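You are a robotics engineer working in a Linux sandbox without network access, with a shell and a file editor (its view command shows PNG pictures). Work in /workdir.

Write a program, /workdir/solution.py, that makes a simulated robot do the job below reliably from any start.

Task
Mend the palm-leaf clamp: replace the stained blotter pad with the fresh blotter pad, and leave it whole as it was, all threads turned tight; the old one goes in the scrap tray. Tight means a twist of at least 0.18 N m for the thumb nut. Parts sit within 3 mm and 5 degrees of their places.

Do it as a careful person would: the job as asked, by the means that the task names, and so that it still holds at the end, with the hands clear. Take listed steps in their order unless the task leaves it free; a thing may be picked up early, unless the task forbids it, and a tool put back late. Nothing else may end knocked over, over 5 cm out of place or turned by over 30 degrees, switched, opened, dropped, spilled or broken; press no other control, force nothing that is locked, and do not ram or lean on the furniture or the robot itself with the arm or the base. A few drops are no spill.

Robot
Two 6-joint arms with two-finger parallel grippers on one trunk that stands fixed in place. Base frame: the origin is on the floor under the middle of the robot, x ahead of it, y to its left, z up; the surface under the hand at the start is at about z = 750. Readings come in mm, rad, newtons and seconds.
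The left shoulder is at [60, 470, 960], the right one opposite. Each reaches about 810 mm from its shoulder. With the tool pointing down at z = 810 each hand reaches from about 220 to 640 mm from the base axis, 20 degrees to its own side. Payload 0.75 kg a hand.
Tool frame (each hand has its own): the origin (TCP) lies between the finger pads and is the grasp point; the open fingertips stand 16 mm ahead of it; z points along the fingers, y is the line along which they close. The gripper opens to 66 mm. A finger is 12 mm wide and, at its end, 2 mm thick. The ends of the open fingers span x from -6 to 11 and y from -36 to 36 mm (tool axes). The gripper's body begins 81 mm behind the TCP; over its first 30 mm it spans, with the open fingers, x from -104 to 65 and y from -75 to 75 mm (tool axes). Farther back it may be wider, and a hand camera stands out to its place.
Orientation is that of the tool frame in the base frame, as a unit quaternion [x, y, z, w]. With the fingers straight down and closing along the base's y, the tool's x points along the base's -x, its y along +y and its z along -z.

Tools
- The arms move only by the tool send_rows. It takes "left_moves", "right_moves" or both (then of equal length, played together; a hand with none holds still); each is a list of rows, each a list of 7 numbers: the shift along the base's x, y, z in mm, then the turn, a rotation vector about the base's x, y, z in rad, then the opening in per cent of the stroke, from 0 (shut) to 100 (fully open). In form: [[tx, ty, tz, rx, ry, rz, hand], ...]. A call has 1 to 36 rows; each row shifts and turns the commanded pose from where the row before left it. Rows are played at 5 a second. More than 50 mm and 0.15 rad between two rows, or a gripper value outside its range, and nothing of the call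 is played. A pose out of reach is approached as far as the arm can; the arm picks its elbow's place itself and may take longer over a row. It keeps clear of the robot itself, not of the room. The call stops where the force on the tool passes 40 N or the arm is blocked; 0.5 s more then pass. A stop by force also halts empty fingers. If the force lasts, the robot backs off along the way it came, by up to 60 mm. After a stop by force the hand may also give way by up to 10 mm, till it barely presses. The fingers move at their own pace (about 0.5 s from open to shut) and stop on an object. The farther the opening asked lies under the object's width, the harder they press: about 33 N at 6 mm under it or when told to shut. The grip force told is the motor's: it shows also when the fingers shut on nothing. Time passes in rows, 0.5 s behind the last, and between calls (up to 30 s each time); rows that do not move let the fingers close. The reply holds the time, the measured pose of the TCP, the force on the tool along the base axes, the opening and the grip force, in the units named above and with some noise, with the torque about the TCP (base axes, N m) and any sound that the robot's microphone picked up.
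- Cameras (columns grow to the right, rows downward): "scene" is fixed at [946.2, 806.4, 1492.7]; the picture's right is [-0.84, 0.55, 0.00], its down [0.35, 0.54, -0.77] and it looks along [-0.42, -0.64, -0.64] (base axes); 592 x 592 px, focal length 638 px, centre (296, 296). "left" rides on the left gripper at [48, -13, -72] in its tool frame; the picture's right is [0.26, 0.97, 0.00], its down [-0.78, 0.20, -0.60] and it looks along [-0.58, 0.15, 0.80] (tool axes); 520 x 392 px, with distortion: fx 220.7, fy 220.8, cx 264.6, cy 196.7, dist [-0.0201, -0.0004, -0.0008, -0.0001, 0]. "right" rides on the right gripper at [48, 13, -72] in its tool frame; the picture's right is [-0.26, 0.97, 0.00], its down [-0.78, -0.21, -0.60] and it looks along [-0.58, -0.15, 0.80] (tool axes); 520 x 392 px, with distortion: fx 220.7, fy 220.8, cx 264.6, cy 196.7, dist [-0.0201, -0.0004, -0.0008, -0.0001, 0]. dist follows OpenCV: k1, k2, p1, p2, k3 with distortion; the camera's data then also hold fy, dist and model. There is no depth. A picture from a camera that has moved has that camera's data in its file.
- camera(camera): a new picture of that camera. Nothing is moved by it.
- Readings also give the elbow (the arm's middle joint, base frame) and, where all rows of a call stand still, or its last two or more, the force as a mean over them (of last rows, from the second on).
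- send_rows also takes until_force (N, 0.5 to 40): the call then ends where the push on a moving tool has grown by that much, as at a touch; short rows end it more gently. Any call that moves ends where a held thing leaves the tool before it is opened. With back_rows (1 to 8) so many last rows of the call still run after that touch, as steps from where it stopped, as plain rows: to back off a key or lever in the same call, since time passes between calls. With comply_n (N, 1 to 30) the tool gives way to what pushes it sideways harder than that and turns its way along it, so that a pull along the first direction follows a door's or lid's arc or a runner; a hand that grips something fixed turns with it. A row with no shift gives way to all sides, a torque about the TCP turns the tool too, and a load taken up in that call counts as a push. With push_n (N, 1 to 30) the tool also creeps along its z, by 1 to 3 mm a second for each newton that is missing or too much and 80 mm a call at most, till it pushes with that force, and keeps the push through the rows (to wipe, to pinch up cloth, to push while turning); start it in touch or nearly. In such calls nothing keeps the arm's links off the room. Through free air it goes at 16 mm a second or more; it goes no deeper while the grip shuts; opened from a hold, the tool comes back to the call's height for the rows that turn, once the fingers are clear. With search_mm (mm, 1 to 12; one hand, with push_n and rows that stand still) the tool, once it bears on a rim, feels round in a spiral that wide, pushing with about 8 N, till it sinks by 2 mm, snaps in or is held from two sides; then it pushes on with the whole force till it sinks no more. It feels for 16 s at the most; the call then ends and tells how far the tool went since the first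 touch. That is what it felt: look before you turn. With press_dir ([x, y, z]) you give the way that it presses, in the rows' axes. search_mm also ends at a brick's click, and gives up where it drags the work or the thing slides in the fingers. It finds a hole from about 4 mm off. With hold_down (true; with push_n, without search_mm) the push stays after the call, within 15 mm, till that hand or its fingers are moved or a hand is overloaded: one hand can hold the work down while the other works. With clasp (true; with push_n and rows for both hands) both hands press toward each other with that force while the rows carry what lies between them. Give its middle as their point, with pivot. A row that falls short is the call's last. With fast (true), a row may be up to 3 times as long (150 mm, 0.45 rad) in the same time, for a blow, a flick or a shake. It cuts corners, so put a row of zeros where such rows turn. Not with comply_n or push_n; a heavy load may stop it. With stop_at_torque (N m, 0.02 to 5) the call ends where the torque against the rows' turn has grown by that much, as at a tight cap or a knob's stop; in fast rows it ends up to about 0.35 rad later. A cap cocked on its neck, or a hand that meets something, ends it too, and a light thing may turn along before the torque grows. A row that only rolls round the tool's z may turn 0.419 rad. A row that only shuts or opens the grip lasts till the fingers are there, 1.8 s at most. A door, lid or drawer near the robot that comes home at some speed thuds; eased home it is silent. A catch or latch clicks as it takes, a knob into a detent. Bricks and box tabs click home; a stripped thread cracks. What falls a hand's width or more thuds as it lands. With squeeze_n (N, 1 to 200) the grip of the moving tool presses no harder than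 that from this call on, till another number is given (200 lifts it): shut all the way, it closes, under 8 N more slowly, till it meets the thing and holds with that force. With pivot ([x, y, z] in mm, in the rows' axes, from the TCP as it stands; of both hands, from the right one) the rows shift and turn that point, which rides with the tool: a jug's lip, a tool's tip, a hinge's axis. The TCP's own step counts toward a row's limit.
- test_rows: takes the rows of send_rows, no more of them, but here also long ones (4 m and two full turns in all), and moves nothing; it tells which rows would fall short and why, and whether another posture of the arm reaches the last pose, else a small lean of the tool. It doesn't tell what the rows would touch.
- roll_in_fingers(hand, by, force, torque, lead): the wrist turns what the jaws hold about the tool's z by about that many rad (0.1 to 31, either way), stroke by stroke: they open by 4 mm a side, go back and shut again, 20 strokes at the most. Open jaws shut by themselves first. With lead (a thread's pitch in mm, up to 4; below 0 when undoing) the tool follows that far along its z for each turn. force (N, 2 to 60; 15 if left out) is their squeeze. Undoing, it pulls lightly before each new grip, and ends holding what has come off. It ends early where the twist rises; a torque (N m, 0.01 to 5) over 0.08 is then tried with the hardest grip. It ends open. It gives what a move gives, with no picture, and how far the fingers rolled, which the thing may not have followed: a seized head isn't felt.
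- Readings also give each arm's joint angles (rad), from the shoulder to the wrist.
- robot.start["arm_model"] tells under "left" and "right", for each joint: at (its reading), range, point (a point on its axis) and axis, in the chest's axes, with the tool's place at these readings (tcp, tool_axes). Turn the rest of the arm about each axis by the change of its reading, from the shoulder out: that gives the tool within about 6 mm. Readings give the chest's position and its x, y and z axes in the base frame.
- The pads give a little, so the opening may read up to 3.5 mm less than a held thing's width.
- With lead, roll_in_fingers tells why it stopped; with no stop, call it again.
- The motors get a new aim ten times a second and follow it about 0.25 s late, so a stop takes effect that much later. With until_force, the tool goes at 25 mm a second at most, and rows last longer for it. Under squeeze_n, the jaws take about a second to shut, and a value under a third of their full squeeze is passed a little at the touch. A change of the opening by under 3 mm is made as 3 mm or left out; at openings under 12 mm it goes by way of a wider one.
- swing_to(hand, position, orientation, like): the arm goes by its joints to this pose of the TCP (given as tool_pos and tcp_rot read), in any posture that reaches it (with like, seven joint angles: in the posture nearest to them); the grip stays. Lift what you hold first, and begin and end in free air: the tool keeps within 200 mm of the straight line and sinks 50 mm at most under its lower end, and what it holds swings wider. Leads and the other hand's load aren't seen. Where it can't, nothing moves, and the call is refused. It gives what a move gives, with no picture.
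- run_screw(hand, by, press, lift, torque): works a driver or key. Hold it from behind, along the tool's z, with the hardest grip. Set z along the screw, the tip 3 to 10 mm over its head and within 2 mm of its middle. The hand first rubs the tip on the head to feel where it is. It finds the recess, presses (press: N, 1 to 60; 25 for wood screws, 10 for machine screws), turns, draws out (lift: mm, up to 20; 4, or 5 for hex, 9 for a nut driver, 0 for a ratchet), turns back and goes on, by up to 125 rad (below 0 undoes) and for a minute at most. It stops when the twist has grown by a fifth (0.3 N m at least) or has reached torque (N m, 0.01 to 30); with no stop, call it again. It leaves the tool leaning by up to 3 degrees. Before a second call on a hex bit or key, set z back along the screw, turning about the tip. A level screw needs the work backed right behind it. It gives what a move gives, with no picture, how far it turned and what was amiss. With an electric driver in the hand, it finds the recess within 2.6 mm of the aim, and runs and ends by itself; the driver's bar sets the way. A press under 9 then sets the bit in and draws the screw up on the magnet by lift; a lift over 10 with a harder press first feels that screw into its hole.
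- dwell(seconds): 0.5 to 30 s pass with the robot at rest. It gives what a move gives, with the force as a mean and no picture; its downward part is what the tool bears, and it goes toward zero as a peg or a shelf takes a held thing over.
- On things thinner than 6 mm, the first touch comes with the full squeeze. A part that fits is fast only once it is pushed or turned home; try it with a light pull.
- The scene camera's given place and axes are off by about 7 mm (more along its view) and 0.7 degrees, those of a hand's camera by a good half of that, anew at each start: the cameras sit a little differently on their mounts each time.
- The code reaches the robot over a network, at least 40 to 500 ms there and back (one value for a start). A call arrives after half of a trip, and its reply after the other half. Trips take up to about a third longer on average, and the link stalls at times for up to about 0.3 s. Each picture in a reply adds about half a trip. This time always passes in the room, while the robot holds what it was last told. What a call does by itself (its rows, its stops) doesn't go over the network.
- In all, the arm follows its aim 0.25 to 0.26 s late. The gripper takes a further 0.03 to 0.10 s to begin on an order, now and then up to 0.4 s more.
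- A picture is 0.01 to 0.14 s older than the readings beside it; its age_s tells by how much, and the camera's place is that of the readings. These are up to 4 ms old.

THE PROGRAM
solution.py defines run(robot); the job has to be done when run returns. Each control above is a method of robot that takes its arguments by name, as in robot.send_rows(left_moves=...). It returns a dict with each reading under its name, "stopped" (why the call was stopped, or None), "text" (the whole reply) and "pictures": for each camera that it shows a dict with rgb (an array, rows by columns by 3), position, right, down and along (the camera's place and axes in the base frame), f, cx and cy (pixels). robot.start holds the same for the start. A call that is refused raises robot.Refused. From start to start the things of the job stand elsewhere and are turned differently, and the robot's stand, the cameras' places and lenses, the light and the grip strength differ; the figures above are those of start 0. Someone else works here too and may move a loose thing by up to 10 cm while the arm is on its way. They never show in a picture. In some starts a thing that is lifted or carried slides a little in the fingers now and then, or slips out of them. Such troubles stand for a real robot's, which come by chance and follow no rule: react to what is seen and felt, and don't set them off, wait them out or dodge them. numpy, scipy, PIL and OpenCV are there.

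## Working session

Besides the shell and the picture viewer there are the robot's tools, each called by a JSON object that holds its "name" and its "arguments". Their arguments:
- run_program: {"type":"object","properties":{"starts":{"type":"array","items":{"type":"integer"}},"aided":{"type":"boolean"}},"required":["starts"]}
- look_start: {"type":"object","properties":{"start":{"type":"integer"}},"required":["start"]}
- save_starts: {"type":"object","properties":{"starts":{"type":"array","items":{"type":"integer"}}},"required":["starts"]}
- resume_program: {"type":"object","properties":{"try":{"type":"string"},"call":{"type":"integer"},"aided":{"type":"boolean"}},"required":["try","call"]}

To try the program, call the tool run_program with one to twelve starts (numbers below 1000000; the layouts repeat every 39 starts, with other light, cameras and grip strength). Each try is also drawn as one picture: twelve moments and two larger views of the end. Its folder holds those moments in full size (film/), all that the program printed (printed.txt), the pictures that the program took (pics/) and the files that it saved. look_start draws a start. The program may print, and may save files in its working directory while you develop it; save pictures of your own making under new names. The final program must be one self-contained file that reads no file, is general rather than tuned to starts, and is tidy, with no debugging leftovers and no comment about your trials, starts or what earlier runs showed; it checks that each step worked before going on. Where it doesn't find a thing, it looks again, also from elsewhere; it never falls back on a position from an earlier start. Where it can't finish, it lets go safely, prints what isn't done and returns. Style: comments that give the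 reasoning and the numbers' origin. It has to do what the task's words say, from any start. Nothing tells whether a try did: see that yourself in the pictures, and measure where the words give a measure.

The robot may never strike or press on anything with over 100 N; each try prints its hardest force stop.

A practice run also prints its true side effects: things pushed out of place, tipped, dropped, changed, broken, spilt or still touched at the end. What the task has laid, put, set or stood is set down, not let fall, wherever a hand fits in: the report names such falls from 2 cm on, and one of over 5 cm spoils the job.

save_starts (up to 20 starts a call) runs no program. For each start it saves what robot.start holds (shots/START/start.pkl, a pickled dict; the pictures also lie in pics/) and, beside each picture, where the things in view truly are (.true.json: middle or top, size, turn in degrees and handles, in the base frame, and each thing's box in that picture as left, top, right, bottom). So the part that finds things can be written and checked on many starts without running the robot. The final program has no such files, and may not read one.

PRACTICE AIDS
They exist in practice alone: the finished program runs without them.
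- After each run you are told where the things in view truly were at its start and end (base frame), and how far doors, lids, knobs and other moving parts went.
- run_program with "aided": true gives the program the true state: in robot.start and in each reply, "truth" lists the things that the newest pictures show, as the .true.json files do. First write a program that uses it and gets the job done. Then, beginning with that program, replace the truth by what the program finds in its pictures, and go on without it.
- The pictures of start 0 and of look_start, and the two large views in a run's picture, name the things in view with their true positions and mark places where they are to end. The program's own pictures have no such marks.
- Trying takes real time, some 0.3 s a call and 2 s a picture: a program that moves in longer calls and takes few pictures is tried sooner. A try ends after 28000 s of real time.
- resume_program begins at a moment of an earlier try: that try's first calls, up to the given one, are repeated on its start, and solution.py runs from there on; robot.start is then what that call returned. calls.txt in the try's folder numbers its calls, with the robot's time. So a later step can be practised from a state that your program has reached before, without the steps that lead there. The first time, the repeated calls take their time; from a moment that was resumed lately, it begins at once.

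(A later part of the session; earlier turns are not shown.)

```bash
cd /workdir && cat dev/p2_vis.py | sed -n 330,545p; cat dev/chaos.py; cat dev/lg.sh
```

```text
        values = cv2.remap(image, grid, None, how, borderMode=cv2.BORDER_REPLICATE)
        return values.reshape(pixels.shape[:-1] + image.shape[2:])

    def shows(self, points):
        return (points[..., 2] > 15) & (self.sample(self.clear, self.project(points), cv2.INTER_NEAREST) > 0)

    def from_above(self, colour, camera, xs, ys, z):
        """A map of the level plane at z: +1 where it has the colour, -1 where not, 0 where unseen."""
        x, y = np.meshgrid(xs, ys)
        points = apply(inverse(camera), np.dstack([x, y, np.full_like(x, z)]))
        return (2 * self.sample(self.colour(colour), self.project(points)) - 1) * self.shows(points)

    def edges(self, image, pixels, normals, reach, falling):
        """Offset along each normal, to a fraction of a pixel, and strength of the best edge near by."""
        steps = np.arange(-reach - 1.5, reach + 1.51, 0.5)
        sideways = np.array([-1, 0, 1.0])[:, None] * (normals[:, ::-1] * (-1, 1))[:, None, None]
        grid = pixels[:, None, None] + steps[:, None, None] * normals[:, None, None] + sideways
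        profile = self.sample(image, grid, cv2.INTER_CUBIC).mean(2)
        slope = (profile[:, :-4] - profile[:, 4:]) / 2
        slope = np.maximum(slope, 0) if falling else np.linalg.norm(slope, axis=2)
        before, here, after, steps = slope[:, :-2], slope[:, 1:-1], slope[:, 2:], steps[3:-3]
        peaks = here * ((here >= before) & (here >= after))
        best = np.argmax(peaks * (1 - 0.5 * (steps / reach) ** 2), 1)
        rows = np.arange(len(best))
        a, b, c = before[rows, best], here[rows, best], after[rows, best]
        return steps[best] + 0.25 * np.clip((a - c) / np.minimum(a - 2 * b + c, -1e-6), -1, 1), peaks[rows, best]


def fit(view, shape_from, place, x, prior, image, reaches, falling=False):
    """Move the numbers x until the shape, put into the camera's frame by place(x), lies on the
    picture's edges.  The last six of x are the shape's own, and prior is the inverse covariance
    of x about zero.  With falling, only edges count where the image drops toward the outside.
    Gives x, its inverse covariance, and the shares of the shape's main lines that met an edge:
    of those that tell where it lies lengthwise, and of those that tell it crosswise."""
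    for reach in reaches:
        T = place(x)
        eye = inverse(T)[:3, 3]
        shape = shape_from(eye)
        points, along, weight, number = shape.seen_from(eye)
        seen = view.shows(apply(T, points))
        if np.sum(weight[seen] >= 1) < 15:
            return x, prior, np.zeros(2)
        points, along, weight, number = points[seen], along[seen], weight[seen], number[seen]
        pixels = view.project(apply(T, points))
        tangents = view.project(apply(T, points + 0.1 * along)) - pixels
        normals = tangents[:, ::-1] * (-1, 1) / (np.linalg.norm(tangents, axis=1)[:, None] + 1e-12)
        # Two lines under 3 pixels apart blur into each other.
        blurred = (np.abs(pixels[:, None] - pixels).sum(2) + 1e3 * (number[:, None] == number)).min(1) < 3
        main, weight = weight >= 1, weight * np.where(blurred, 0.1, 1.0)
        offset, strength = view.edges(image, pixels, normals, reach, falling)
        sharp = np.clip(strength / (0.2 if falling else 12.0), 0, 1) ** 2
        found = pixels + offset[:, None] * normals

        def misses(x):
            return ((view.project(apply(place(x), points)) - found) * normals).sum(1)

        miss = misses(x)
        J = np.array([(misses(x + 1e-5 * unit) - miss) / 1e-5 for unit in np.eye(len(x))]).T
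        for scale in (0.6, 0.4, 0.3, 0.25):     # stray edges are weighed down step by step
            w = weight * sharp / (1 + (miss / (scale * reach)) ** 2) ** 2
            information = J.T @ (J * w[:, None]) + prior
            step = -np.linalg.solve(information, J.T @ (w * miss) + prior @ x)
            x, miss = x + step, miss + J @ step
    say = np.abs(J[:, -6:-4]) * (main * weight)[:, None]
    met = (np.abs(miss) < shape.tolerance + 1.5 * blurred) & (sharp > 0.1)
    return x, information, met @ say / (say.sum(0) + 0.05)


def match(view, thing, place, x, prior, expected):
    """Fit first to the border of the thing's colour, which can't be mistaken from far off, then
    to all its edges, which are exact but lie close together.  A long thing's far end hardly tells
    where it lies lengthwise, and the near hole draws the fit in from 2 mm only, so several starts
    are tried, also round the expected x.  Gives x, its inverse covariance and a score up to 1."""
    name, length, width, _, top = thing.face()
    colour = cv2.GaussianBlur(view.colour(name), (0, 0), 0.7)
    x = fit(view, thing.outline, place, x, prior / 4, colour, (24, 12, 6, 4), True)[0]
    lengthwise, starts, shifts, fits = np.eye(len(x))[-6], [x, expected], [0], []
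    if not isinstance(thing, Nut):
        starts, shifts = starts + [x + (expected - x) * lengthwise], [0, -3, 3, -6, 6, -10, 10]
    for shift in shifts:
        for start in starts:
            fits.append(fit(view, thing.shape, place, start + shift * lengthwise, prior, view.rgb, (4, 3, 2, 2)))
        if max(shares.min() for *_, shares in fits) > 0.9:
            break
    x, information, shares = max(fits, key=lambda f: f[2].mean() - f[0] @ prior @ f[0] / 400)
    # All plates have the same edges; only the colour tells which one it is.
    face = apply(place(x), [(a * length, b * width, top) for a in np.linspace(-0.35, 0.35, 15) for b in (-0.3, 0, 0.3)])
    hues = np.r_[view.sample(colour, view.project(face))[view.shows(face)], 0.5]
    wrong_way_up = isinstance(thing, Nut) and collar_shows(view, place(x))
    return x, information, 0.0 if wrong_way_up else min(shares.mean(), 0.4 + hues.mean())


def collar_shows(view, T):
    """Upside down, a nut shows all the edges of an upright one, but also its collar, where the top should be
    even.  The logarithm of the brightness changes by over 0.6 a mm at that, and by under 0.25 in a reflection."""
    eye = inverse(T)[:3, 3]
    x, y = np.meshgrid(*[np.arange(-11, 11.1, 0.5)] * 2)
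    points = apply(T, np.dstack([x, y, np.full_like(x, NUT_HEIGHT)]))
    top = view.shows(points) & (np.abs(np.hypot(x, y) - 8) < 3)
    slope = np.hypot(*np.gradient(view.sample(view.logs[2], view.project(points)), 0.5))
    return eye[2] > 0.6 * np.linalg.norm(eye) and np.sum(slope[top] > 0.42) > 0.1 * top.sum()


def contrast(view, image, T, shape, offsets):
    """For each offset, the contrast along the shape's lines; as a root, so that a faint edge
    all along outweighs a glint."""
    points, along, _, _ = shape.seen_from(inverse(T)[:3, 3])
    if view.shows(apply(T, points)).mean() < 0.7:
        return -np.linalg.norm(offsets, axis=1)
    tangents = view.project(apply(T, points + 0.1 * along)) - view.project(apply(T, points))
    normals = tangents[:, ::-1] * (-1, 1) / np.linalg.norm(tangents, axis=1)[:, None]
    pixels = view.project(apply(T, points + offsets[:, None]))
    step = np.atleast_3d(view.sample(image, pixels + normals) - view.sample(image, pixels - normals))
    return np.sqrt(np.linalg.norm(step, axis=2)).mean(1)


def on_posts(view, camera, clamp):
    """The clamp's pose, moved so that its posts lie where the picture shows them: the plates,
    which give most of its edges, have 1.3 mm of play.  The far post only tells the turn."""
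    T = inverse(camera) @ clamp.pose
    eye = inverse(T)[:3, 3]
    x, *others = sorted(clamp.bare_posts(), key=lambda x: abs(x - eye[0]))
    steps = np.linspace(-3, 3, 61)
    grid = np.array([(dx, dy, 0) for dx in steps for dy in steps])
    if np.hypot(eye[0] - x, eye[1]) < 0.3 * (eye[2] - POST_TOP):
        # End on, it shows the two rims of its chamfer; an even grey within tells them from the hole's rim.
        rims = Shape()
        rims.circle((x, 0, POST_TOP), POST_FLAT, 20)
        rims.circle((x, 0, POST_TOP - 1), POST_RADIUS + 0.2, 20)
        within = grid[np.linalg.norm(grid, axis=1) < 0.7 * POST_FLAT][::17] + (x, 0, POST_TOP)
        uneven = view.sample(view.rgb, view.project(apply(T, within + grid[:, None]))).std(1)
        score = contrast(view, view.rgb, T, rims, grid) - np.sqrt(np.linalg.norm(uneven, axis=1))
    else:       # aslant it glints, and only its want of colour gives a clean outline
        score = contrast(view, np.minimum(view.logs[0], 0.6), T, clamp.post_outline(x, eye), grid)
    near, turn = grid[score.argmax()], 0.0
    if others and POST_TOP - clamp.top() > 10:
        line = np.outer(steps, (0, 1, 0)) + (near[0], 0, 0)
        far = line[contrast(view, view.rgb, T, clamp.post_outline(others[0], eye), line).argmax()]
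        turn = (far[1] - near[1]) / (others[0] - x)
    return clamp.pose @ flat(x + near[0], near[1], 0, turn) @ pose(p=(-x, 0, 0))


def candidates(view, camera, thing, rest, around, radius, yaws):
    """Scores and poses of the three likeliest patches of the thing's colour and size within the radius."""
    colour, length, width, _, top = thing.face()
    cell = 1.0 if length < 50 else 2.0
    half = int((length / 2 + 14) / cell)
    steps = cell * np.arange(-half - int(radius / cell), half + int(radius / cell) + 1)
    seen = view.from_above(colour, camera, around[0] + steps, around[1] + steps, rest + top).astype("f4")
    x, y = np.meshgrid(*[cell * np.arange(-half, half + 1)] * 2)
    inner = steps[half:-half]
    scores = []
    for yaw in yaws:
        along, across = x * np.cos(yaw) + y * np.sin(yaw), y * np.cos(yaw) - x * np.sin(yaw)
        beyond = np.maximum(np.abs(along) - length / 2, np.abs(across) - width / 2)
        if isinstance(thing, Nut):
            beyond = np.hypot(x, y) - width / 2
        inside, border = beyond < 0, (beyond > 2) & (beyond < 10)
        # A perfect patch scores 1.6; a wide sheet of the same colour only 0.4.
        pattern = (inside / inside.sum() - 0.6 * border / border.sum()).astype("f4")
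        scores.append(cv2.matchTemplate(seen, pattern, cv2.TM_CCORR))
    score = np.max(scores, 0) - 0.05 * np.hypot(*np.meshgrid(inner, inner)) / radius
    patches = []
    for _ in range(3):
        row, column = np.unravel_index(score.argmax(), score.shape)
        if score[row, column] < 0.3:
            break
        yaw = yaws[np.argmax([layer[row, column] for layer in scores])]
        patches.append((score[row, column], flat(around[0] + inner[column], around[1] + inner[row], rest, yaw)))
        score[np.hypot(*np.meshgrid(inner - inner[column], inner - inner[row])) < 0.3 * length + 15] = 0
    return patches


def find_mount(views, nominal):
    """The camera's true pose in the tool frame, from where the fingers stand in its pictures.
    Nothing else is black in all of them."""
    view, grey = views[0], np.max([view.rgb.mean(2) for view in views], 0)
    points, normals = [], []
    for side in (-1, 1):
        inside = view.project(apply(inverse(nominal), (2, side * (view.gap / 2 + 5), -10)))
        for a, b, count in FINGER_EDGES:
            points.append((np.linspace(a, b, count) + (0, view.gap / 2, 0)) * (1, side, 1))
            pixels = view.project(apply(inverse(nominal), points[-1]))
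            across = np.gradient(pixels, axis=0)[:, ::-1] * (-1, 1)
            normals.append(across * (np.sign(((inside - pixels) * across).sum(1)) / np.linalg.norm(across, axis=1))[:, None])
    points, normals = np.vstack(points), np.vstack(normals)

    def mount(x):
        return pose(p=x[:3]) @ nominal @ pose(rot(x[3:]))

    # Of all shifts, begin with the one that has black 4 pixels inside the edges and light outside.
    shifts = np.stack(np.meshgrid(*[np.arange(-14, 15, 2.0)] * 3), -1).reshape(-1, 3)
    pixels, light = view.project(apply(inverse(nominal), points - shifts[:, None])), ramp(grey, 45, 90).astype("f4")
    score = (view.sample(light, pixels - 4 * normals) - view.sample(light, pixels + 4 * normals)).mean(1)
    x = np.r_[shifts[score.argmax()], np.zeros(3)]
    prior = np.diag(1 / np.repeat([3.5, 0.004], 3) ** 2)      # how far the mounts are said to be off
    for reach in (6, 3, 2.5):
        pixels = view.project(apply(inverse(mount(x)), points))
        offset, strength = view.edges(grey, pixels, normals, reach, True)
        found = pixels + offset[:, None] * normals

        def misses(x):
            return ((view.project(apply(inverse(mount(x)), points)) - found) * normals).sum(1)

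        for _ in range(4):
            miss = misses(x)
            J = np.array([(misses(x + 1e-5 * unit) - miss) / 1e-5 for unit in np.eye(6)]).T
            w = 8 * (strength > 5) / (1 + (6 * miss / reach) ** 2)
            x = x - np.linalg.solve(J.T @ (J * w[:, None]) + prior, J.T @ (w * miss) + prior @ x)
    if np.mean((np.abs(miss) < 1) & (strength > 5)) < 0.8:
        raise Mishap("the fingers aren't made out in the pictures")
    return mount(x)

# ======== practice only: open the fingers in mid-carry, to see how things land and whether they are got back
_C=dict(trig=None,done=set(),rng=None,stop_after='put the stained pad into the scrap tray')
def _truth(rob,tag):
    for cam in ('scene',):
        t=rob.camera(camera=cam).get('truth') or []
    _d('   '+tag,[(x['name'],x['centre'],x['yaw'],x['tilt']) for x in t if 'centre' in x and 'book' not in x['name'] and x['name'] not in('leaflet','dark leaf bundle','scrap tray')])
_lift=Job.lift
def lift(self,arm,thing):
    if _C['rng'] is None: _C['rng']=np.random.default_rng(int(abs(self.arms[0].home[0,3])*1000)+_SEED)
    on=thing in self.clamp.plates or thing in self.clamp.nuts
    _C['trig']=None; _lift(self,arm,thing)
    if on and thing.name not in _C['done'] and _C['rng'].random()<_P[isinstance(thing,Nut)]:
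        _C['trig']=_C['rng'].uniform(10,90); _C['done'].add(thing.name); _C['thing']=thing
Job.lift=lift
_SEED=3; _P=(.7,.5)
_ga=_Rob.__getattr__
def _ga2(s,n):
    f=_ga(s,n)
    if n!='send_rows': return f
    def g(**k):
        if _C['trig'] is None: return f(**k)
        key=[x for x in k if x.endswith('_moves')][0]; rows=k[key]
        for i,r in enumerate(rows):
            d=np.hypot(*r[:2])
            if d>_C['trig'] and d>5:
                a=_C['trig']/d; _C['trig']=None
                new=rows[:i]+[[a*x for x in r[:6]]+[r[6]]]+[[.7*x for x in r[:6]]+[min(100,r[6]+45)],[0]*6+[min(100,r[6]+45)]]
                rep=dict(f(**{key:new})); rep['stopped']='CHAOS '+_C['thing'].name; _truth(s,'FELL '+_C['thing'].name); return rep
            _C['trig']-=d
        return f(**k)
    return g
_Rob.__getattr__=_ga2
_att2=Job.attempt
def attempt(self,step,*things):
    name=self.steps[0][0]
    try: _att2(self,step,*things)
    except Failure as f:
        print('STEP FAILED',name,f); _truth(self.robot,'LEFT')
        if self.active.held or self.blocked is None: raise
        self.lost=None
        for t in self.placed: t.askew=False
        if things and things[0] in self.clamp.plates+self.clamp.nuts: raise
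    if name==_C['stop_after']: del self.steps[1:]
Job.attempt=attempt
#!/bin/bash
# lg.sh RUN FROM TO [width]: the log between two calls, shortened
awk -v a=$2 -v b=$3 '{ if (match($0,/#[0-9]+/)) n=substr($0,RSTART+1,RLENGTH-1)+0; if (n>=a && n<=b) print }' /workdir/runs/$1/dbg.txt | sed -E 's/\[(\([^]]{0,24}\))[^]]{20,}\]/[\1..]/; s/ err \[.*//; s/  +/ /g; s/\[ /[/g; s/TRUTH.*/TRUTH/' | grep -av -E ' (recover|empty_hands|look_round) \[\]' | cut -c1-${4:-150}
```

```bash
cd /workdir && dev/lg.sh 035_start47 240 285 230
```

```text
 #240 sweep [-0.5 -0. 2.6] [-0.1 0.2 0.2] F [-10.4, 13.7, -1.0] Mz 0.04 gap 50.2
 #241 see l right nut [(1.0, 0)] OK [398.2 1.2 842. ] 90.1 true [410.0, 0.0, 850.0] 13.0 0
 #242 grip right nut gap 25.0 force 26.4 moved [-0. -1.3 -0.5]
 #243 sweep [0.6 0.3 2. ] [-0.1 -0.1 -0.2] F [-10.0, 12.5, 0.4] Mz 0.01 gap 25.0
 #245 sweep [0.2 0.3 1.6] [0.1 0.1 0.1] F [-10.3, 13.6, -0.6] Mz 0.03 gap 49.0
 #246 see l right nut [(1.0, 0)] OK [398.3 1.1 842. ] 90.1 true [410.0, 0.0, 850.0] 102.0 0
 #247 grip right nut gap 25.3 force 30.0 moved [-0.1 -0.2 -2.3]
 #248 sweep [-0.8 0.1 1.2] [-0.2 0.1 -0.1] F [-10.4, 14.4, -0.5] Mz 0.02 gap 25.3
 #250 sweep [-0.5 -0.1 1.6] [-0.4 0.1 0.3] F [-10.5, 13.4, -1.2] Mz 0.03 gap 49.3
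 #251 see l right nut [(1.0, 0)] OK [398.5 1. 842. ] 90.1 true [411.0, 0.0, 850.0] -165.0 0
 #252 grip right nut gap 25.3 force 29.4 moved [0.1 0.3 0.6]
 #253 sweep [-0.5 0.6 2.6] [0. -0.1 -0.2] F [-10.3, 14.3, -0.2] Mz -0.02 gap 25.3
 #254 move* l [397. 2. 868.] miss [-0.4 0.4 2.1] [0.2 0.1 0.2] F [-9.4, 12.9, -1.3] r 579
 #255 move* l [397. 2. 869.] miss [-0.7 -0.1 -1.3] [0.1 0.2 0.1] F [6.7, -10.2, 1.6] r 579
 #256 move* l [397. 2. 870.] miss [-0.6 -0.2 -2.5] [0.1 0.2 0.1] F [10.7, -14.2, -0.6] r 579
 #257 move* l [397. 2. 871.] miss [-0.7 0. -3.4] [0. 0.1 0.1] F [13.8, -18.2, -1.2] r 579
 #258 move* l [397. 2. 872.] miss [0.2 -1.1 2.8] [-0.2 -0.1 0.1] F [6.9, -9.2, -1.5] r 579
 pull True [0.2 -1.1 7.8] grip 29.0
 STOP 259 stopped in row 4 (left hand): the held thing left the tool; the commanded pose is now the 
 #259 move* l [398. 1. 890.] miss [0.3 -0.4 -0.3] [-0.1 0.1 0.2] F [5.6, -8.3, 2.6] r 583
!!! #259 Trying again: the left arm was stopped (stopped in row 4 (left hand): the held thing left the tool; the commanded pose is now the measured one).
 #262 move l [396. 4. 948.] miss [1.9 -1.9 15.3] [-1.1 -1. 0.1] F [11.6, -15.8, 2.2] r 595
#262 t=449.4 find_again ['right nut']
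 #263 see l right nut askew [(1.0, 13), (0.97, 0)] OK [406.9 0.3 838.1] 95.3 true [411.0, 0.0, 850.0] -75.0 0
 TRUTH
#263 t=449.4 stand_up ['right nut']
#263 t=449.4 take_nut ['left', 'right nut']
 #264 move l [395. 7. 971.] miss [1.9 -2.1 3.2] [-0.5 -0.4 -0.1] F [1.9, -2.9, -3.8] r 596
 #266 move l [400. 2. 912.] miss [-0.7 -1.3 -3.1] [0.1 -0. -0.2] F [-4.1, 6.7, 0.1] r 552
 #267 see l right nut askew [(0.98, 3)] OK [399.1 2. 840.8] 96.5 true [411.0, 0.0, 850.0] -75.0 0
 #268 down l [396. 3. 870.] miss [-0.2 0.2 2.9] [-0.4 0.3 0.1] F [-2.8, 4.1, 0.3] r 540
 #269 down l [396. 3. 870.] miss [1.5 0.1 0.3] [-0.1 -0. 0.3] F [3.7, -5.7, 1.6] r 540
 #270 see l right nut askew [(0.97, 0)] OK [399.4 1.6 841.8] 96.5 true [411.0, 0.0, 850.0] -75.0 0
 #271 down l [396. 3. 865.] miss [0.1 0.4 0.1] [0.2 -0.1 -0.1] F [-1.5, 3.6, -0.6] r 539
 #272 see l right nut askew [(0.99, 0)] OK [399.1 1.5 841.9] 96.5 true [411.0, 0.0, 850.0] -75.0 0
 #273 grip right nut gap 26.2 force 32.8 moved [-0.8 -0.8 -0. ]
 #274 move* l [396. 2. 881.] miss [-9.1 1.8 -13.9] [1.5 1.4 -0.1] F [-7.4, 10.5, -18.5] r 543
 #275 hold right nut [(0.97, 0)] OK gap 25.0 moved [-0.1 -0.1 0.4] [-0.5 0.5 -0. ] at [389.5 3.3 852.4] tilt [0.8 -1. ] true [403.0, 1.0, 851.0] -84.0 0
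#275 t=469.8 set_down ['left']
 STOP 276 stopped in row 12 (left hand): the force on the tool passed its limit at 61 N (the reading
 #276 move l [260. 118. 800.] miss [10.4 -83.5 55.8] [-3.9 -1.4 21.7] F [-2.3, 5.7, -1.3] r 359
!!! #276 Trying again: the left arm was stopped (stopped in row 12 (left hand): the force on the tool passed its limit at 61 N (the readings are from after the stop); the commanded pose is now the measured one).
 #278 move* l [270. 35. 886.] miss [-4.2 5.8 -25.4] [3.2 1.4 0.5] F [2.8, -6.9, -29.6] r 430
#278 t=476.3 set_down ['left']
 #279 move l [266. 40. 870.] miss [-3.5 3.3 -10.6] [1.5 0.7 0.1] F [0.8, -3.1, -22.2] r 431
 STOP 281 stopped in row 4 (left hand): the force on the tool passed its limit at 53 N (the readings
 #281 move l [260. 118. 800.] miss [0.5 -75.2 55.8] [-1.5 -0.6 19.6] F [-2.3, 4.3, 2.6] r 359
!!! #281 Trying again: the left arm was stopped (stopped in row 4 (left hand): the force on the tool passed its limit at 53 N (the readings are from after the stop); the commanded pose is now the measured one).
 #283 move* l [261. 43. 886.] miss [-4.3 6.6 -25.7] [3.2 1.4 0.6] F [3.4, -8.0, -30.8] r 427
#283 t=482.9 set_down ['left']
 #284 move l [256. 50. 870.] miss [-2.5 2.5 -10.6] [1. 0.4 -0.4] F [2.8, -7.0, -23.2] r 428
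 STOP 286 stopped in row 4 (left hand): the force on the tool passed its limit at 50 N (the readings
```

```bash
cd /workdir && grep -a -c 'held thing left' runs/02[5-9]_start*/dbg.txt runs/030_start*/dbg.txt runs/035_start*/dbg.txt | awk -F: '{printf "%s:%s ", $1, $2/2}' | sed 's/runs\///g; s/\/dbg.txt//g'; echo; dev/lg.sh 035_start42 392 420 200;  dev/lg.sh 035_start42 460 490 200
```

```text
025_start0:0 025_start1:0 025_start11:1 025_start14:1 025_start16:0 025_start2:1 025_start22:0 025_start30:0 027_start0:0 027_start1:0 027_start11:2 027_start12:0 027_start14:1 027_start22:0 027_start29:0 027_start30:2 027_start4:1 027_start9:0 028_start10:0 028_start16:0 028_start19:0 028_start22:0 028_start29:0 028_start3:0 028_start32:0 028_start38:0 028_start5:0 028_start6:0 029_start39:0 029_start40:2 029_start41:2 029_start43:0 029_start48:0 029_start49:1 029_start50:0 029_start51:2 029_start53:0 029_start61:0 029_start68:0 029_start69:1 030_start40:0 030_start41:1 030_start48:0 030_start49:0 030_start50:0 030_start69:2 030_start71:1 030_start73:0 030_start76:1 030_start77:1 030_start82:4 030_start89:4 035_start42:0 035_start44:1 035_start45:1 035_start46:0 035_start47:1 035_start52:0 035_start54:0 035_start55:0 
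 #392 hold pale bundle [(1.0, 0)] OK gap 49.1 moved [0.5 0. -0.1] [0.2 0.2 -0.1] at [460. 115.3 861.3] tilt [0.6 -0.2] 
#392 t=689.8 set_down ['left']
 FELL pale bundle []
 #394 move l [266. 248. 825.] miss [165.1 -113.3 53.3] [0.1 0.6 0.9] F [10.4, -9.5, -1.7] r 309
!!! #394 Trying again: the left arm was stopped (CHAOS pale bundle).
 #397 move l [431. 135. 938.] miss [5.1 -2.1 18.9] [-1.3 -1.4 0. ] F [1.2, -0.7, -3.5] r 532
#397 t=696.3 find_again ['pale bundle']
 #398 see l pale bundle askew [(1.0, 8), (1.0, 8)] OK [380.8 114.1 749.9] 92.9 
 #399 see l right nut [(1.0, 0)] OK [318. 142.3 750.8] 2.2 
 #400 see l top pad [(1.0, 0)] OK [263.8 225.5 766. ] 89.5 
 TRUTH
#400 t=696.3 take_plate ['left', 'pale bundle']
 #401 move l [437. 133. 967.] miss [4.6 -3. 16.8] [-1.4 -1.5 -0.3] F [0.8, -1.8, -3.8] r 540
 #403 move l [376. 199. 829.] miss [0.4 -0.8 1.7] [-0.3 -0.3 -0.4] F [1.6, -1.2, 3.2] r 422
 #404 see l pale bundle askew [(1.0, 0)] OK [383.7 115.2 750.1] 93.0 
!!! #404 Trying again: the left hand can't get round the pale bundle.
 #407 move l [377. 199. 890.] miss [0.8 -0.1 1.2] [-0.1 -0.1 -0.5] F [0.4, -0.9, -6.1] r 435
#407 t=713.7 take_plate ['left', 'pale bundle']
#407 t=713.7 pull_clear ['left', 'pale bundle']
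 #408 move l [384. 115. 833.] miss [-1.7 -2.3 0.3] [-0.1 0.2 -0. ] F [1.5, -1.4, 3.5] r 485
 #409 see l pale bundle askew [(1.0, 0)] OK [381.4 114.5 749.7] 93.1 
 #410 down l [381. 115. 787.] miss [0.3 0.9 -0.3] [-0.2 0.1 -0. ] F [-0.2, -1.0, -0.4] r 479
 #412 move* l [370. 116. 840.] miss [-0.7 0.1 -8.2] [0.3 0.4 0. ] F [0.3, -0.3, -5.9] r 472
#412 t=730.6 find_again ['pale bundle']
 #413 see l pale bundle askew [(1.0, 9), (1.0, 9)] OK [371.7 115.7 749.8] 93.9 
 #414 see l left nut [(1.0, 0), (0.56, 0)] FAIL [254.8 76.3 752.5] 0.4 
 #415 see l right nut [(1.0, 0)] OK [318.4 142.8 749.5] 2.2 
 #416 see l top pad [(0.9, 0)] OK [263.5 225.5 766. ] 89.7 
 #417 move l [369. 116. 960.] miss [-0.8 -0.4 -7. ] [0. -0. 0.1] F [1.4, -1.8, -4.1] r 508
 #419 move l [235. 146. 950.] miss [0.5 -0.4 2.3] [-0.4 -0.2 0.1] F [4.1, -8.2, 0.7] r 414
 #420 see l left nut [(1.0, 0), (1.0, 0)] OK [254.3 77. 752.1] 0.4 
 TRUTH
 #460 hold stained pad [(0.97, 0)] OK gap 49.3 moved [0.2 0.1 0.5] [-0.3 -0. 0. ] at [459.9 115.1 858.7] tilt [0.2 -0.3] true [459.0, 116.0, 859.0] -90.0 0
#460 t=822.5 set_down ['left']
 FELL stained pad []
 #462 move l [345. 5. 798.] miss [70.3 79.3 82.4] [0.1 0.1 0.4] F [-6.7, 8.1, -0.1] r 547
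!!! #462 Trying again: the left arm was stopped (CHAOS stained pad).
 #465 move l [416. 84. 941.] miss [2.9 -3.6 4.5] [-0.4 -0.4 0. ] F [1.7, -1.3, -5.1] r 555
#465 t=829.8 find_again ['stained pad']
 #466 see l stained pad askew [(1.0, 8), (1.0, 8)] OK [381.5 75.1 748.5] 88.9 
 #467 see l right nut [(1.0, 0), (0.59, 0)] FAIL [318.4 142.8 749.5] 2.2 
 #468 see l pale bundle [(0.9, 0)] OK [259.4 223.1 776. ] 89.4 
 #469 move l [419. 81. 960.] miss [2.2 -3.7 9.1] [-1. -0.8 -0.2] F [-1.7, 2.9, -4.2] r 564
 #471 move l [258. 213. 950.] miss [2.6 0.1 2.1] [-0.5 -0.4 -0.2] F [5.5, -6.1, 0.4] r 376
 #472 see l right nut [(1.0, 0)] OK [318.6 146.2 751.2] 2.2 
 TRUTH
#472 t=844.0 take_plate ['left', 'stained pad']
 #473 move l [381. 25. 825.] miss [-0.6 -1.5 1.6] [-0.1 -0.2 -0.1] F [1.0, -1.1, 3.0] r 552
 #474 see l stained pad askew [(1.0, 0)] OK [380.7 75.7 749.4] 88.9 
 #475 move l [380. 61. 826.] miss [0.4 -0.6 0.6] [-0.3 -0.1 -0. ] F [-1.1, 0.5, 2.6] r 523
 #476 see l stained pad askew [(1.0, 0)] OK [381.4 75. 749.5] 89.0 
 #477 move l [381. 25. 826.] miss [-1.3 -1. 0.1] [0.1 0.2 -0.1] F [0.2, -1.3, 2.4] r 552
 #478 see l stained pad askew [(1.0, 0)] OK [380.7 75.5 749.8] 89.0 
 #479 move l [380. 61. 826.] miss [0.1 0.3 -0.3] [-0. -0.2 0.1] F [0.0, -0.9, 2.9] r 524
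 #480 see l stained pad askew [(1.0, 0)] OK [381.5 75.1 749.3] 88.9 
 #481 move l [381. 25. 825.] miss [-1.1 -0.3 -0.7] [-0.1 -0.2 0.2] F [1.4, -1.0, 3.2] r 552
 #482 see l stained pad askew [(1.0, 0)] OK [380.8 75.4 749.5] 88.9 
 #483 move l [381. 60. 826.] miss [0.9 -1.7 -0.7] [-0.1 0.1 -0.1] F [-0.3, 1.3, 2.0] r 524
 #484 see l stained pad askew [(1.0, 0)] OK [381.5 75. 749.5] 89.0 
 #485 move l [381. 25. 826.] miss [-0.5 -1.3 0. ] [-0.1 -0.1 -0.1] F [1.4, -1.8, 3.7] r 552
 #486 see l stained pad askew [(1.0, 0)] OK [380.8 75.3 749.5] 89.0 
!!! #486 Trying again: the hand doesn't come to rest over the stained pad.
 #489 move l [380. 24. 884.] miss [-1.4 0.6 -3.5] [0.5 0.3 -0.1] F [1.5, -2.2, -5.0] r 562
#489 t=869.5 take_plate ['left', 'stained pad']
 #490 move l [380. 60. 826.] miss [-1.1 -0.6 1. ] [0.1 0. -0. ] F [-0.1, -1.4, 3.2] r 524
```

View /workdir/runs/035_start42/film.png

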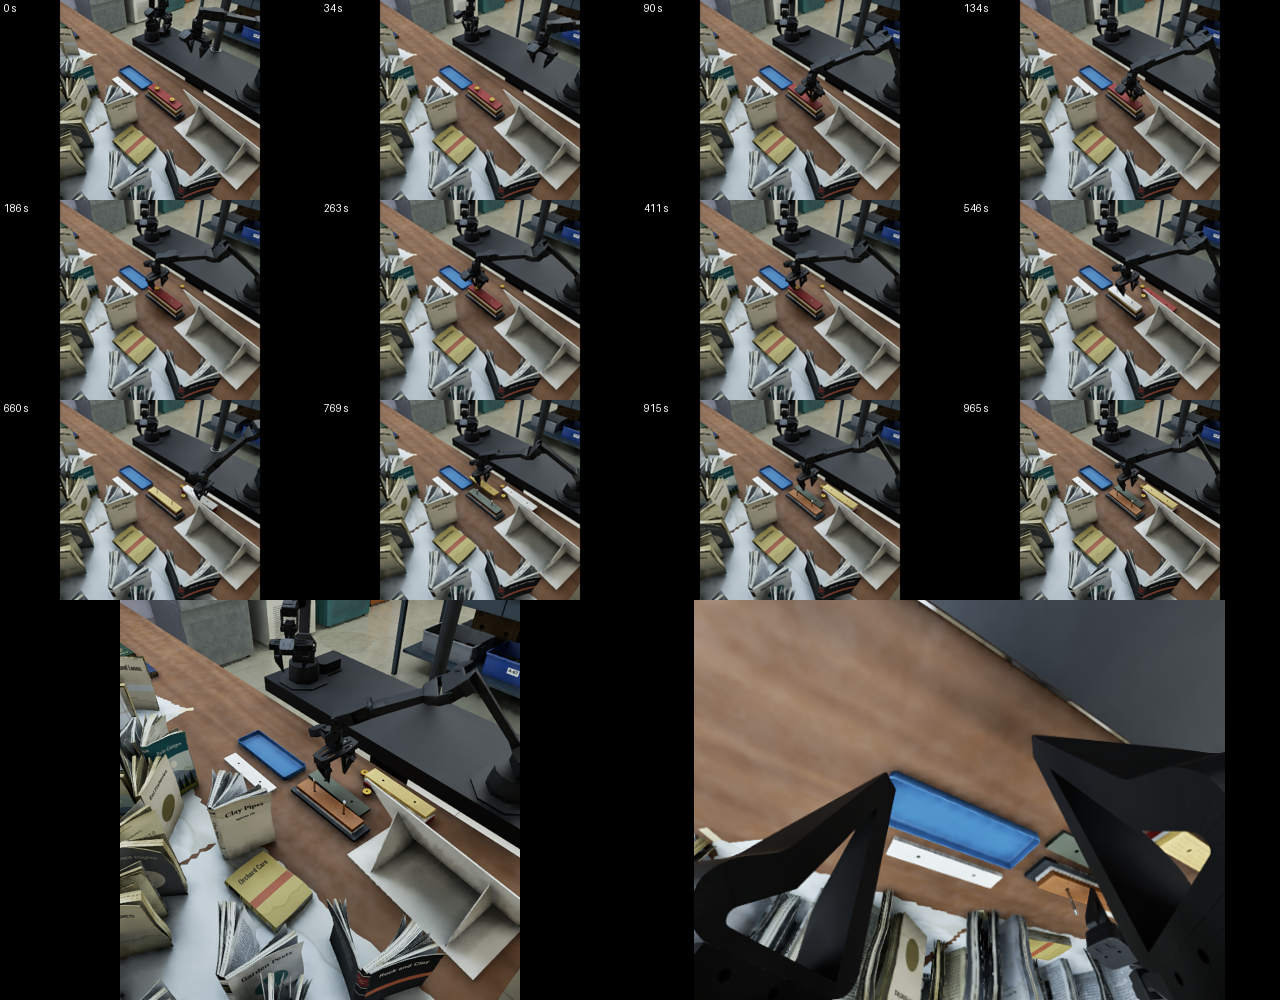

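```bash
cd /workdir && dev/lg.sh 035_start44 260 345 190 | head -90
```

```text
 #260 hold right nut [(1.0, 0)] OK gap 25.2 moved [-0.3 -0.7 -0.2] [0. 0. -0.] at [427. -1. 863.7] tilt [0.4 -0.6] true [409.0, 2.0, 864.0] -77.0 1
#260 t=403.8 set_down ['left']
 SOUND 261 heard: thud
 FELL right nut [('blotter pad', [410.0, 65.0, 770.0], -90.0, 0), ('fresh blotter pad', [530.0, -248.0, 755.0], 91.0, 0), ('pale leaf bundle', [410.0, 65.0, 804.0], -90.0, 0), ('blotter pad'
 #262 move l [320. 68. 799.] miss [76.4 -69. 77.8] [0.9 -0. 69.3] F [5.0, -8.2, -3.6] r 450
!!! #262 Trying again: the left arm was stopped (CHAOS right nut).
 #265 move l [396. -1. 938.] miss [1.7 -4.7 20.3] [-2. -1.1 -0.2] F [0.9, -1.4, -4.0] r 578
#265 t=410.0 find_again ['right nut']
 #266 see l right nut askew [(0.73, 0), (0.71, 0)] FAIL [398.7 -2. 855.1] 77.1 true [300.0, 114.0, 758.0] 157.0 0
 #267 move l [398. -5. 968.] miss [1.6 -4.5 14.8] [-1.4 -0.7 -0.2] F [-4.1, 5.9, -3.4] r 585
 #269 move l [316. 68. 950.] miss [0.6 -0.6 0.9] [-0.2 0.2 0. ] F [-0.7, -1.4, 2.5] r 513
 #270 see l right nut askew [(0.71, 2), (0.69, 1)] FAIL [398.7 -2. 855.1] 77.1 true [300.0, 114.0, 758.0] 157.0 0
 #271 move l [316. -2. 950.] miss [0.3 0.8 -1.1] [0. 0. 0.] F [-1.1, 3.8, 1.5] r 569
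 #272 see l right nut askew [(0.9, 26), (0.87, 0)] OK [371. 13.3 849.2] 13.7 true [300.0, 114.0, 758.0] 157.0 0
 TRUTH
#272 t=427.1 stand_up ['right nut']
#272 t=427.1 take_nut ['left', 'right nut']
 #273 move l [372. 2. 912.] miss [1.7 -1.4 11.2] [-1. -1. -0.2] F [0.9, -2.2, 2.4] r 582
 #274 see l right nut askew [(0.41, 0)] FAIL [371. 13.3 849.2] 13.7 true [300.0, 114.0, 758.0] 157.0 0
 #275 see l right nut askew [(0.74, 0), (0.58, 0)] FAIL [371. 13.3 849.2] 13.7 true [300.0, 114.0, 758.0] 157.0 0
!!! #275 Trying again: the right nut isn't where it was.
 #278 move l [371. 6. 979.] miss [0.8 -0. -3.7] [0.6 0.2 -0.1] F [9.2, -14.8, 2.8] r 595
#278 t=442.4 find_again ['right nut']
 #279 see l right nut askew [(0.73, 1), (0.65, 18)] FAIL [371. 13.3 849.2] 13.7 true [300.0, 114.0, 758.0] 157.0 0
 #280 move l [311. 83. 950.] miss [1.5 -0.5 -1.4] [-0.3 0. -0.2] F [-0.4, -1.3, 3.0] r 498
 #281 see l right nut askew [(0.85, 0), (0.79, 0)] FAIL [371. 13.3 849.2] 13.7 true [300.0, 114.0, 758.0] 157.0 0
 #282 move l [311. 13. 950.] miss [0.5 0.7 -1. ] [0.2 -0. 0.2] F [-5.5, 10.2, -1.2] r 554
 #283 see l right nut askew [(0.93, 46), (0.87, 12)] OK [369.5 14.5 850.5] 1.6 true [300.0, 114.0, 758.0] 157.0 0
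 TRUTH
#283 t=455.9 stand_up ['right nut']
#283 t=455.9 take_nut ['left', 'right nut']
 #284 move l [371. 4. 912.] miss [0.3 -0.5 8. ] [-0.8 -0.5 0.1] F [3.7, -5.9, 1.5] r 580
 #285 see l right nut askew [(0.37, 0)] FAIL [369.5 14.5 850.5] 1.6 true [300.0, 114.0, 758.0] 157.0 0
 #286 see l right nut askew [(0.77, 0), (0.67, 10)] FAIL [369.5 14.5 850.5] 1.6 true [300.0, 114.0, 758.0] 157.0 0
!!! #286 Trying again: the right nut isn't where it was.
 #289 move l [369. 6. 977.] miss [0.6 0.2 -2.1] [0.3 0.2 0. ] F [-0.5, 1.5, -3.5] r 595
#289 t=471.0 find_again ['right nut']
 #290 see l right nut askew [(0.62, 0), (0.58, 31)] FAIL [369.5 14.5 850.5] 1.6 true [300.0, 114.0, 758.0] 157.0 0
 #291 move l [309. 84. 950.] miss [-0.3 0.3 -4. ] [0.2 -0.1 -0.1] F [1.7, -2.4, 1.8] r 496
 #292 see l right nut askew [(0.91, 3), (0.84, 3)] FAIL [369.5 14.5 850.5] 1.6 true [300.0, 114.0, 758.0] 157.0 0
 #293 move l [309. 14. 950.] miss [-0.2 1.1 -0.5] [0.2 0.3 -0.1] F [-4.6, 9.6, -2.5] r 552
 #294 see l right nut askew [(0.81, 0), (0.8, 0)] FAIL [369.5 14.5 850.5] 1.6 true [300.0, 114.0, 758.0] 157.0 0
#294 t=484.8 search ['right nut']
 #295 move l [330. 20. 1040.] miss [-0.4 -1.5 -2.5] [-0. 0.1 -0.4] F [7.1, -14.6, 3.9] r 569
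 #296 see l right nut askew [(0.8, 0), (0.76, 0)] FAIL [369.5 14.5 850.5] 1.6 true [300.0, 114.0, 758.0] 157.0 0
 #297 move l [330. 130. 1040.] miss [-0.4 0.6 -1.3] [-0.5 0.1 0.1] F [5.2, -8.2, 1.8] r 487
 #298 see l right nut askew [(0.85, 0), (0.79, 0)] FAIL [369.5 14.5 850.5] 1.6 true [300.0, 114.0, 758.0] 157.0 0
 #299 move l [230. 60. 1040.] miss [-0.8 -0. -1.4] [0.1 -0. -0.1] F [-3.4, 8.2, -3.5] r 524
 #300 see l right nut askew [(0.86, 1), (0.86, 0)] FAIL [369.5 14.5 850.5] 1.6 true [300.0, 114.0, 758.0] 157.0 0
 #301 move l [420. 200. 1040.] miss [1.5 1.4 1.2] [0. -0.2 -0.2] F [-1.4, 2.2, 0.4] r 492
 #302 see l right nut askew [(0.83, 1), (0.82, 0)] FAIL [369.5 14.5 850.5] 1.6 true [300.0, 114.0, 758.0] 157.0 0
 #303 move l [340. 300. 1040.] miss [-0.6 -0.3 2.6] [-0.5 -0.5 0.1] F [3.1, -3.5, 1.5] r 394
 #304 see l right nut askew [(0.99, 5), (0.92, 0)] OK [515.1 263.1 749.4] 1.2 true [300.0, 114.0, 758.0] 157.0 0
 TRUTH
#304 t=517.7 stand_up ['right nut']
#304 t=517.7 take_nut ['left', 'right nut']
!!! #304 Trying again: the hand can't get at the right nut.
 #307 move l [339. 300. 1102.] miss [-0.7 1.1 0.8] [0. 0.1 0.2] F [-4.0, 3.5, -4.2] r 437
#307 t=525.7 find_again ['right nut']
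 #308 see l right nut askew [(0.95, 0), (0.92, 1)] OK [488.8 260.5 756.5] -15.8 true [300.0, 114.0, 758.0] 157.0 0
 TRUTH
#308 t=525.7 stand_up ['right nut']
#308 t=525.7 take_nut ['left', 'right nut']
!!! #308 Trying again: the hand can't get at the right nut.
 #311 move l [339. 301. 1164.] miss [-0.8 0.1 0.2] [-0.1 -0.3 -0. ] F [-4.4, 3.7, -4.5] r 485
#311 t=533.6 find_again ['right nut']
 #312 see l right nut askew [(0.8, 0), (0.77, 0)] FAIL [488.8 260.5 756.5] -15.8 true [300.0, 114.0, 758.0] 157.0 0
 #313 move l [316. 330. 950.] miss [1.9 0.9 2. ] [0.2 -0.4 0.2] F [0.7, -0.6, 3.1] r 347
 #314 see l right nut askew [(0.97, 2), (0.92, 1)] FAIL [488.8 260.5 756.5] -15.8 true [300.0, 114.0, 758.0] 157.0 0
 #315 move l [316. 260. 950.] miss [0.2 -0.2 0.2] [-0.1 -0.1 0.2] F [0.2, 0.2, 3.5] r 381
 #316 see l right nut askew [(0.92, 0), (0.9, 0)] FAIL [488.8 260.5 756.5] -15.8 true [300.0, 114.0, 758.0] 157.0 0
#316 t=549.0 search ['right nut']
 #317 move l [340. 300. 1040.] miss [-0.5 0.4 1.6] [-0.1 -0.3 0. ] F [3.5, -4.3, 2.3] r 394
 #318 see l right nut askew [(0.95, 4), (0.94, 1)] FAIL [488.8 260.5 756.5] -15.8 true [300.0, 114.0, 758.0] 157.0 0
 #319 move l [420. 200. 1040.] miss [-0.6 2.2 -2.9] [0.1 0.1 0.2] F [-4.0, 2.9, 1.1] r 492
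 #320 see l right nut askew [(0.93, 0), (0.89, 1)] FAIL [488.8 260.5 756.5] -15.8 true [300.0, 114.0, 758.0] 157.0 0
 #321 move l [330. 130. 1040.] miss [0.1 0.9 -0.8] [0.2 0.1 0.2] F [-4.0, 7.1, -3.6] r 487
 #322 see l right nut askew [(0.82, 0), (0.81, 0)] FAIL [488.8 260.5 756.5] -15.8 true [300.0, 114.0, 758.0] 157.0 0
 #323 move l [330. 20. 1040.] miss [-1.2 -0.7 -1.1] [0.3 -0. -0.1] F [-4.3, 10.4, -5.3] r 569
 #324 see l right nut askew [(0.89, 1), (0.87, 1)] FAIL [488.8 260.5 756.5] -15.8 true [300.0, 114.0, 758.0] 157.0 0
 #325 move l [230. 280. 1040.] miss [-1.4 -0.1 3. ] [-0.4 -0.4 0.1] F [3.6, -6.0, 2.0] r 378
 #326 see l right nut askew [(0.91, 0), (0.91, 0)] FAIL [488.8 260.5 756.5] -15.8 true [300.0, 114.0, 758.0] 157.0 0
 #327 move l [230. 60. 1040.] miss [-0.3 1.3 -3. ] [0.2 0.3 0.1] F [-2.0, 6.0, -1.6] r 524
 #328 see l right nut askew [(0.93, 0), (0.9, 0)] FAIL [488.8 260.5 756.5] -15.8 true [300.0, 114.0, 758.0] 157.0 0
 #329 move l [230. 330. 990.] miss [1.6 1. 0.6] [0.1 -0.4 0.2] F [0.9, -0.5, 2.5] r 318
 #330 move r [330. -20. 1040.] miss [-0.6 -0.5 -2. ] [-0.4 0.3 -0.1] F [-3.9, -8.2, -2.7] r 569
 #331 see r right nut askew [(0.59, 0), (0.57, 0)] FAIL [488.8 260.5 756.5] -15.8 true [300.0, 114.0, 758.0] 157.0 0
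 #332 move r [330. -130. 1040.] miss [-0.6 -0.4 0.6] [0.4 0.2 0.2] F [5.5, 9.8, 3.4] r 487
 #333 see r right nut askew [(0.64, 1), (0.6, 1)] FAIL [488.8 260.5 756.5] -15.8 true [300.0, 114.0, 758.0] 157.0 0
 #334 move r [230. -60. 1040.] miss [0. -0.9 -3. ] [-0.4 -0.1 -0.1] F [-3.1, -9.8, -4.8] r 524
```

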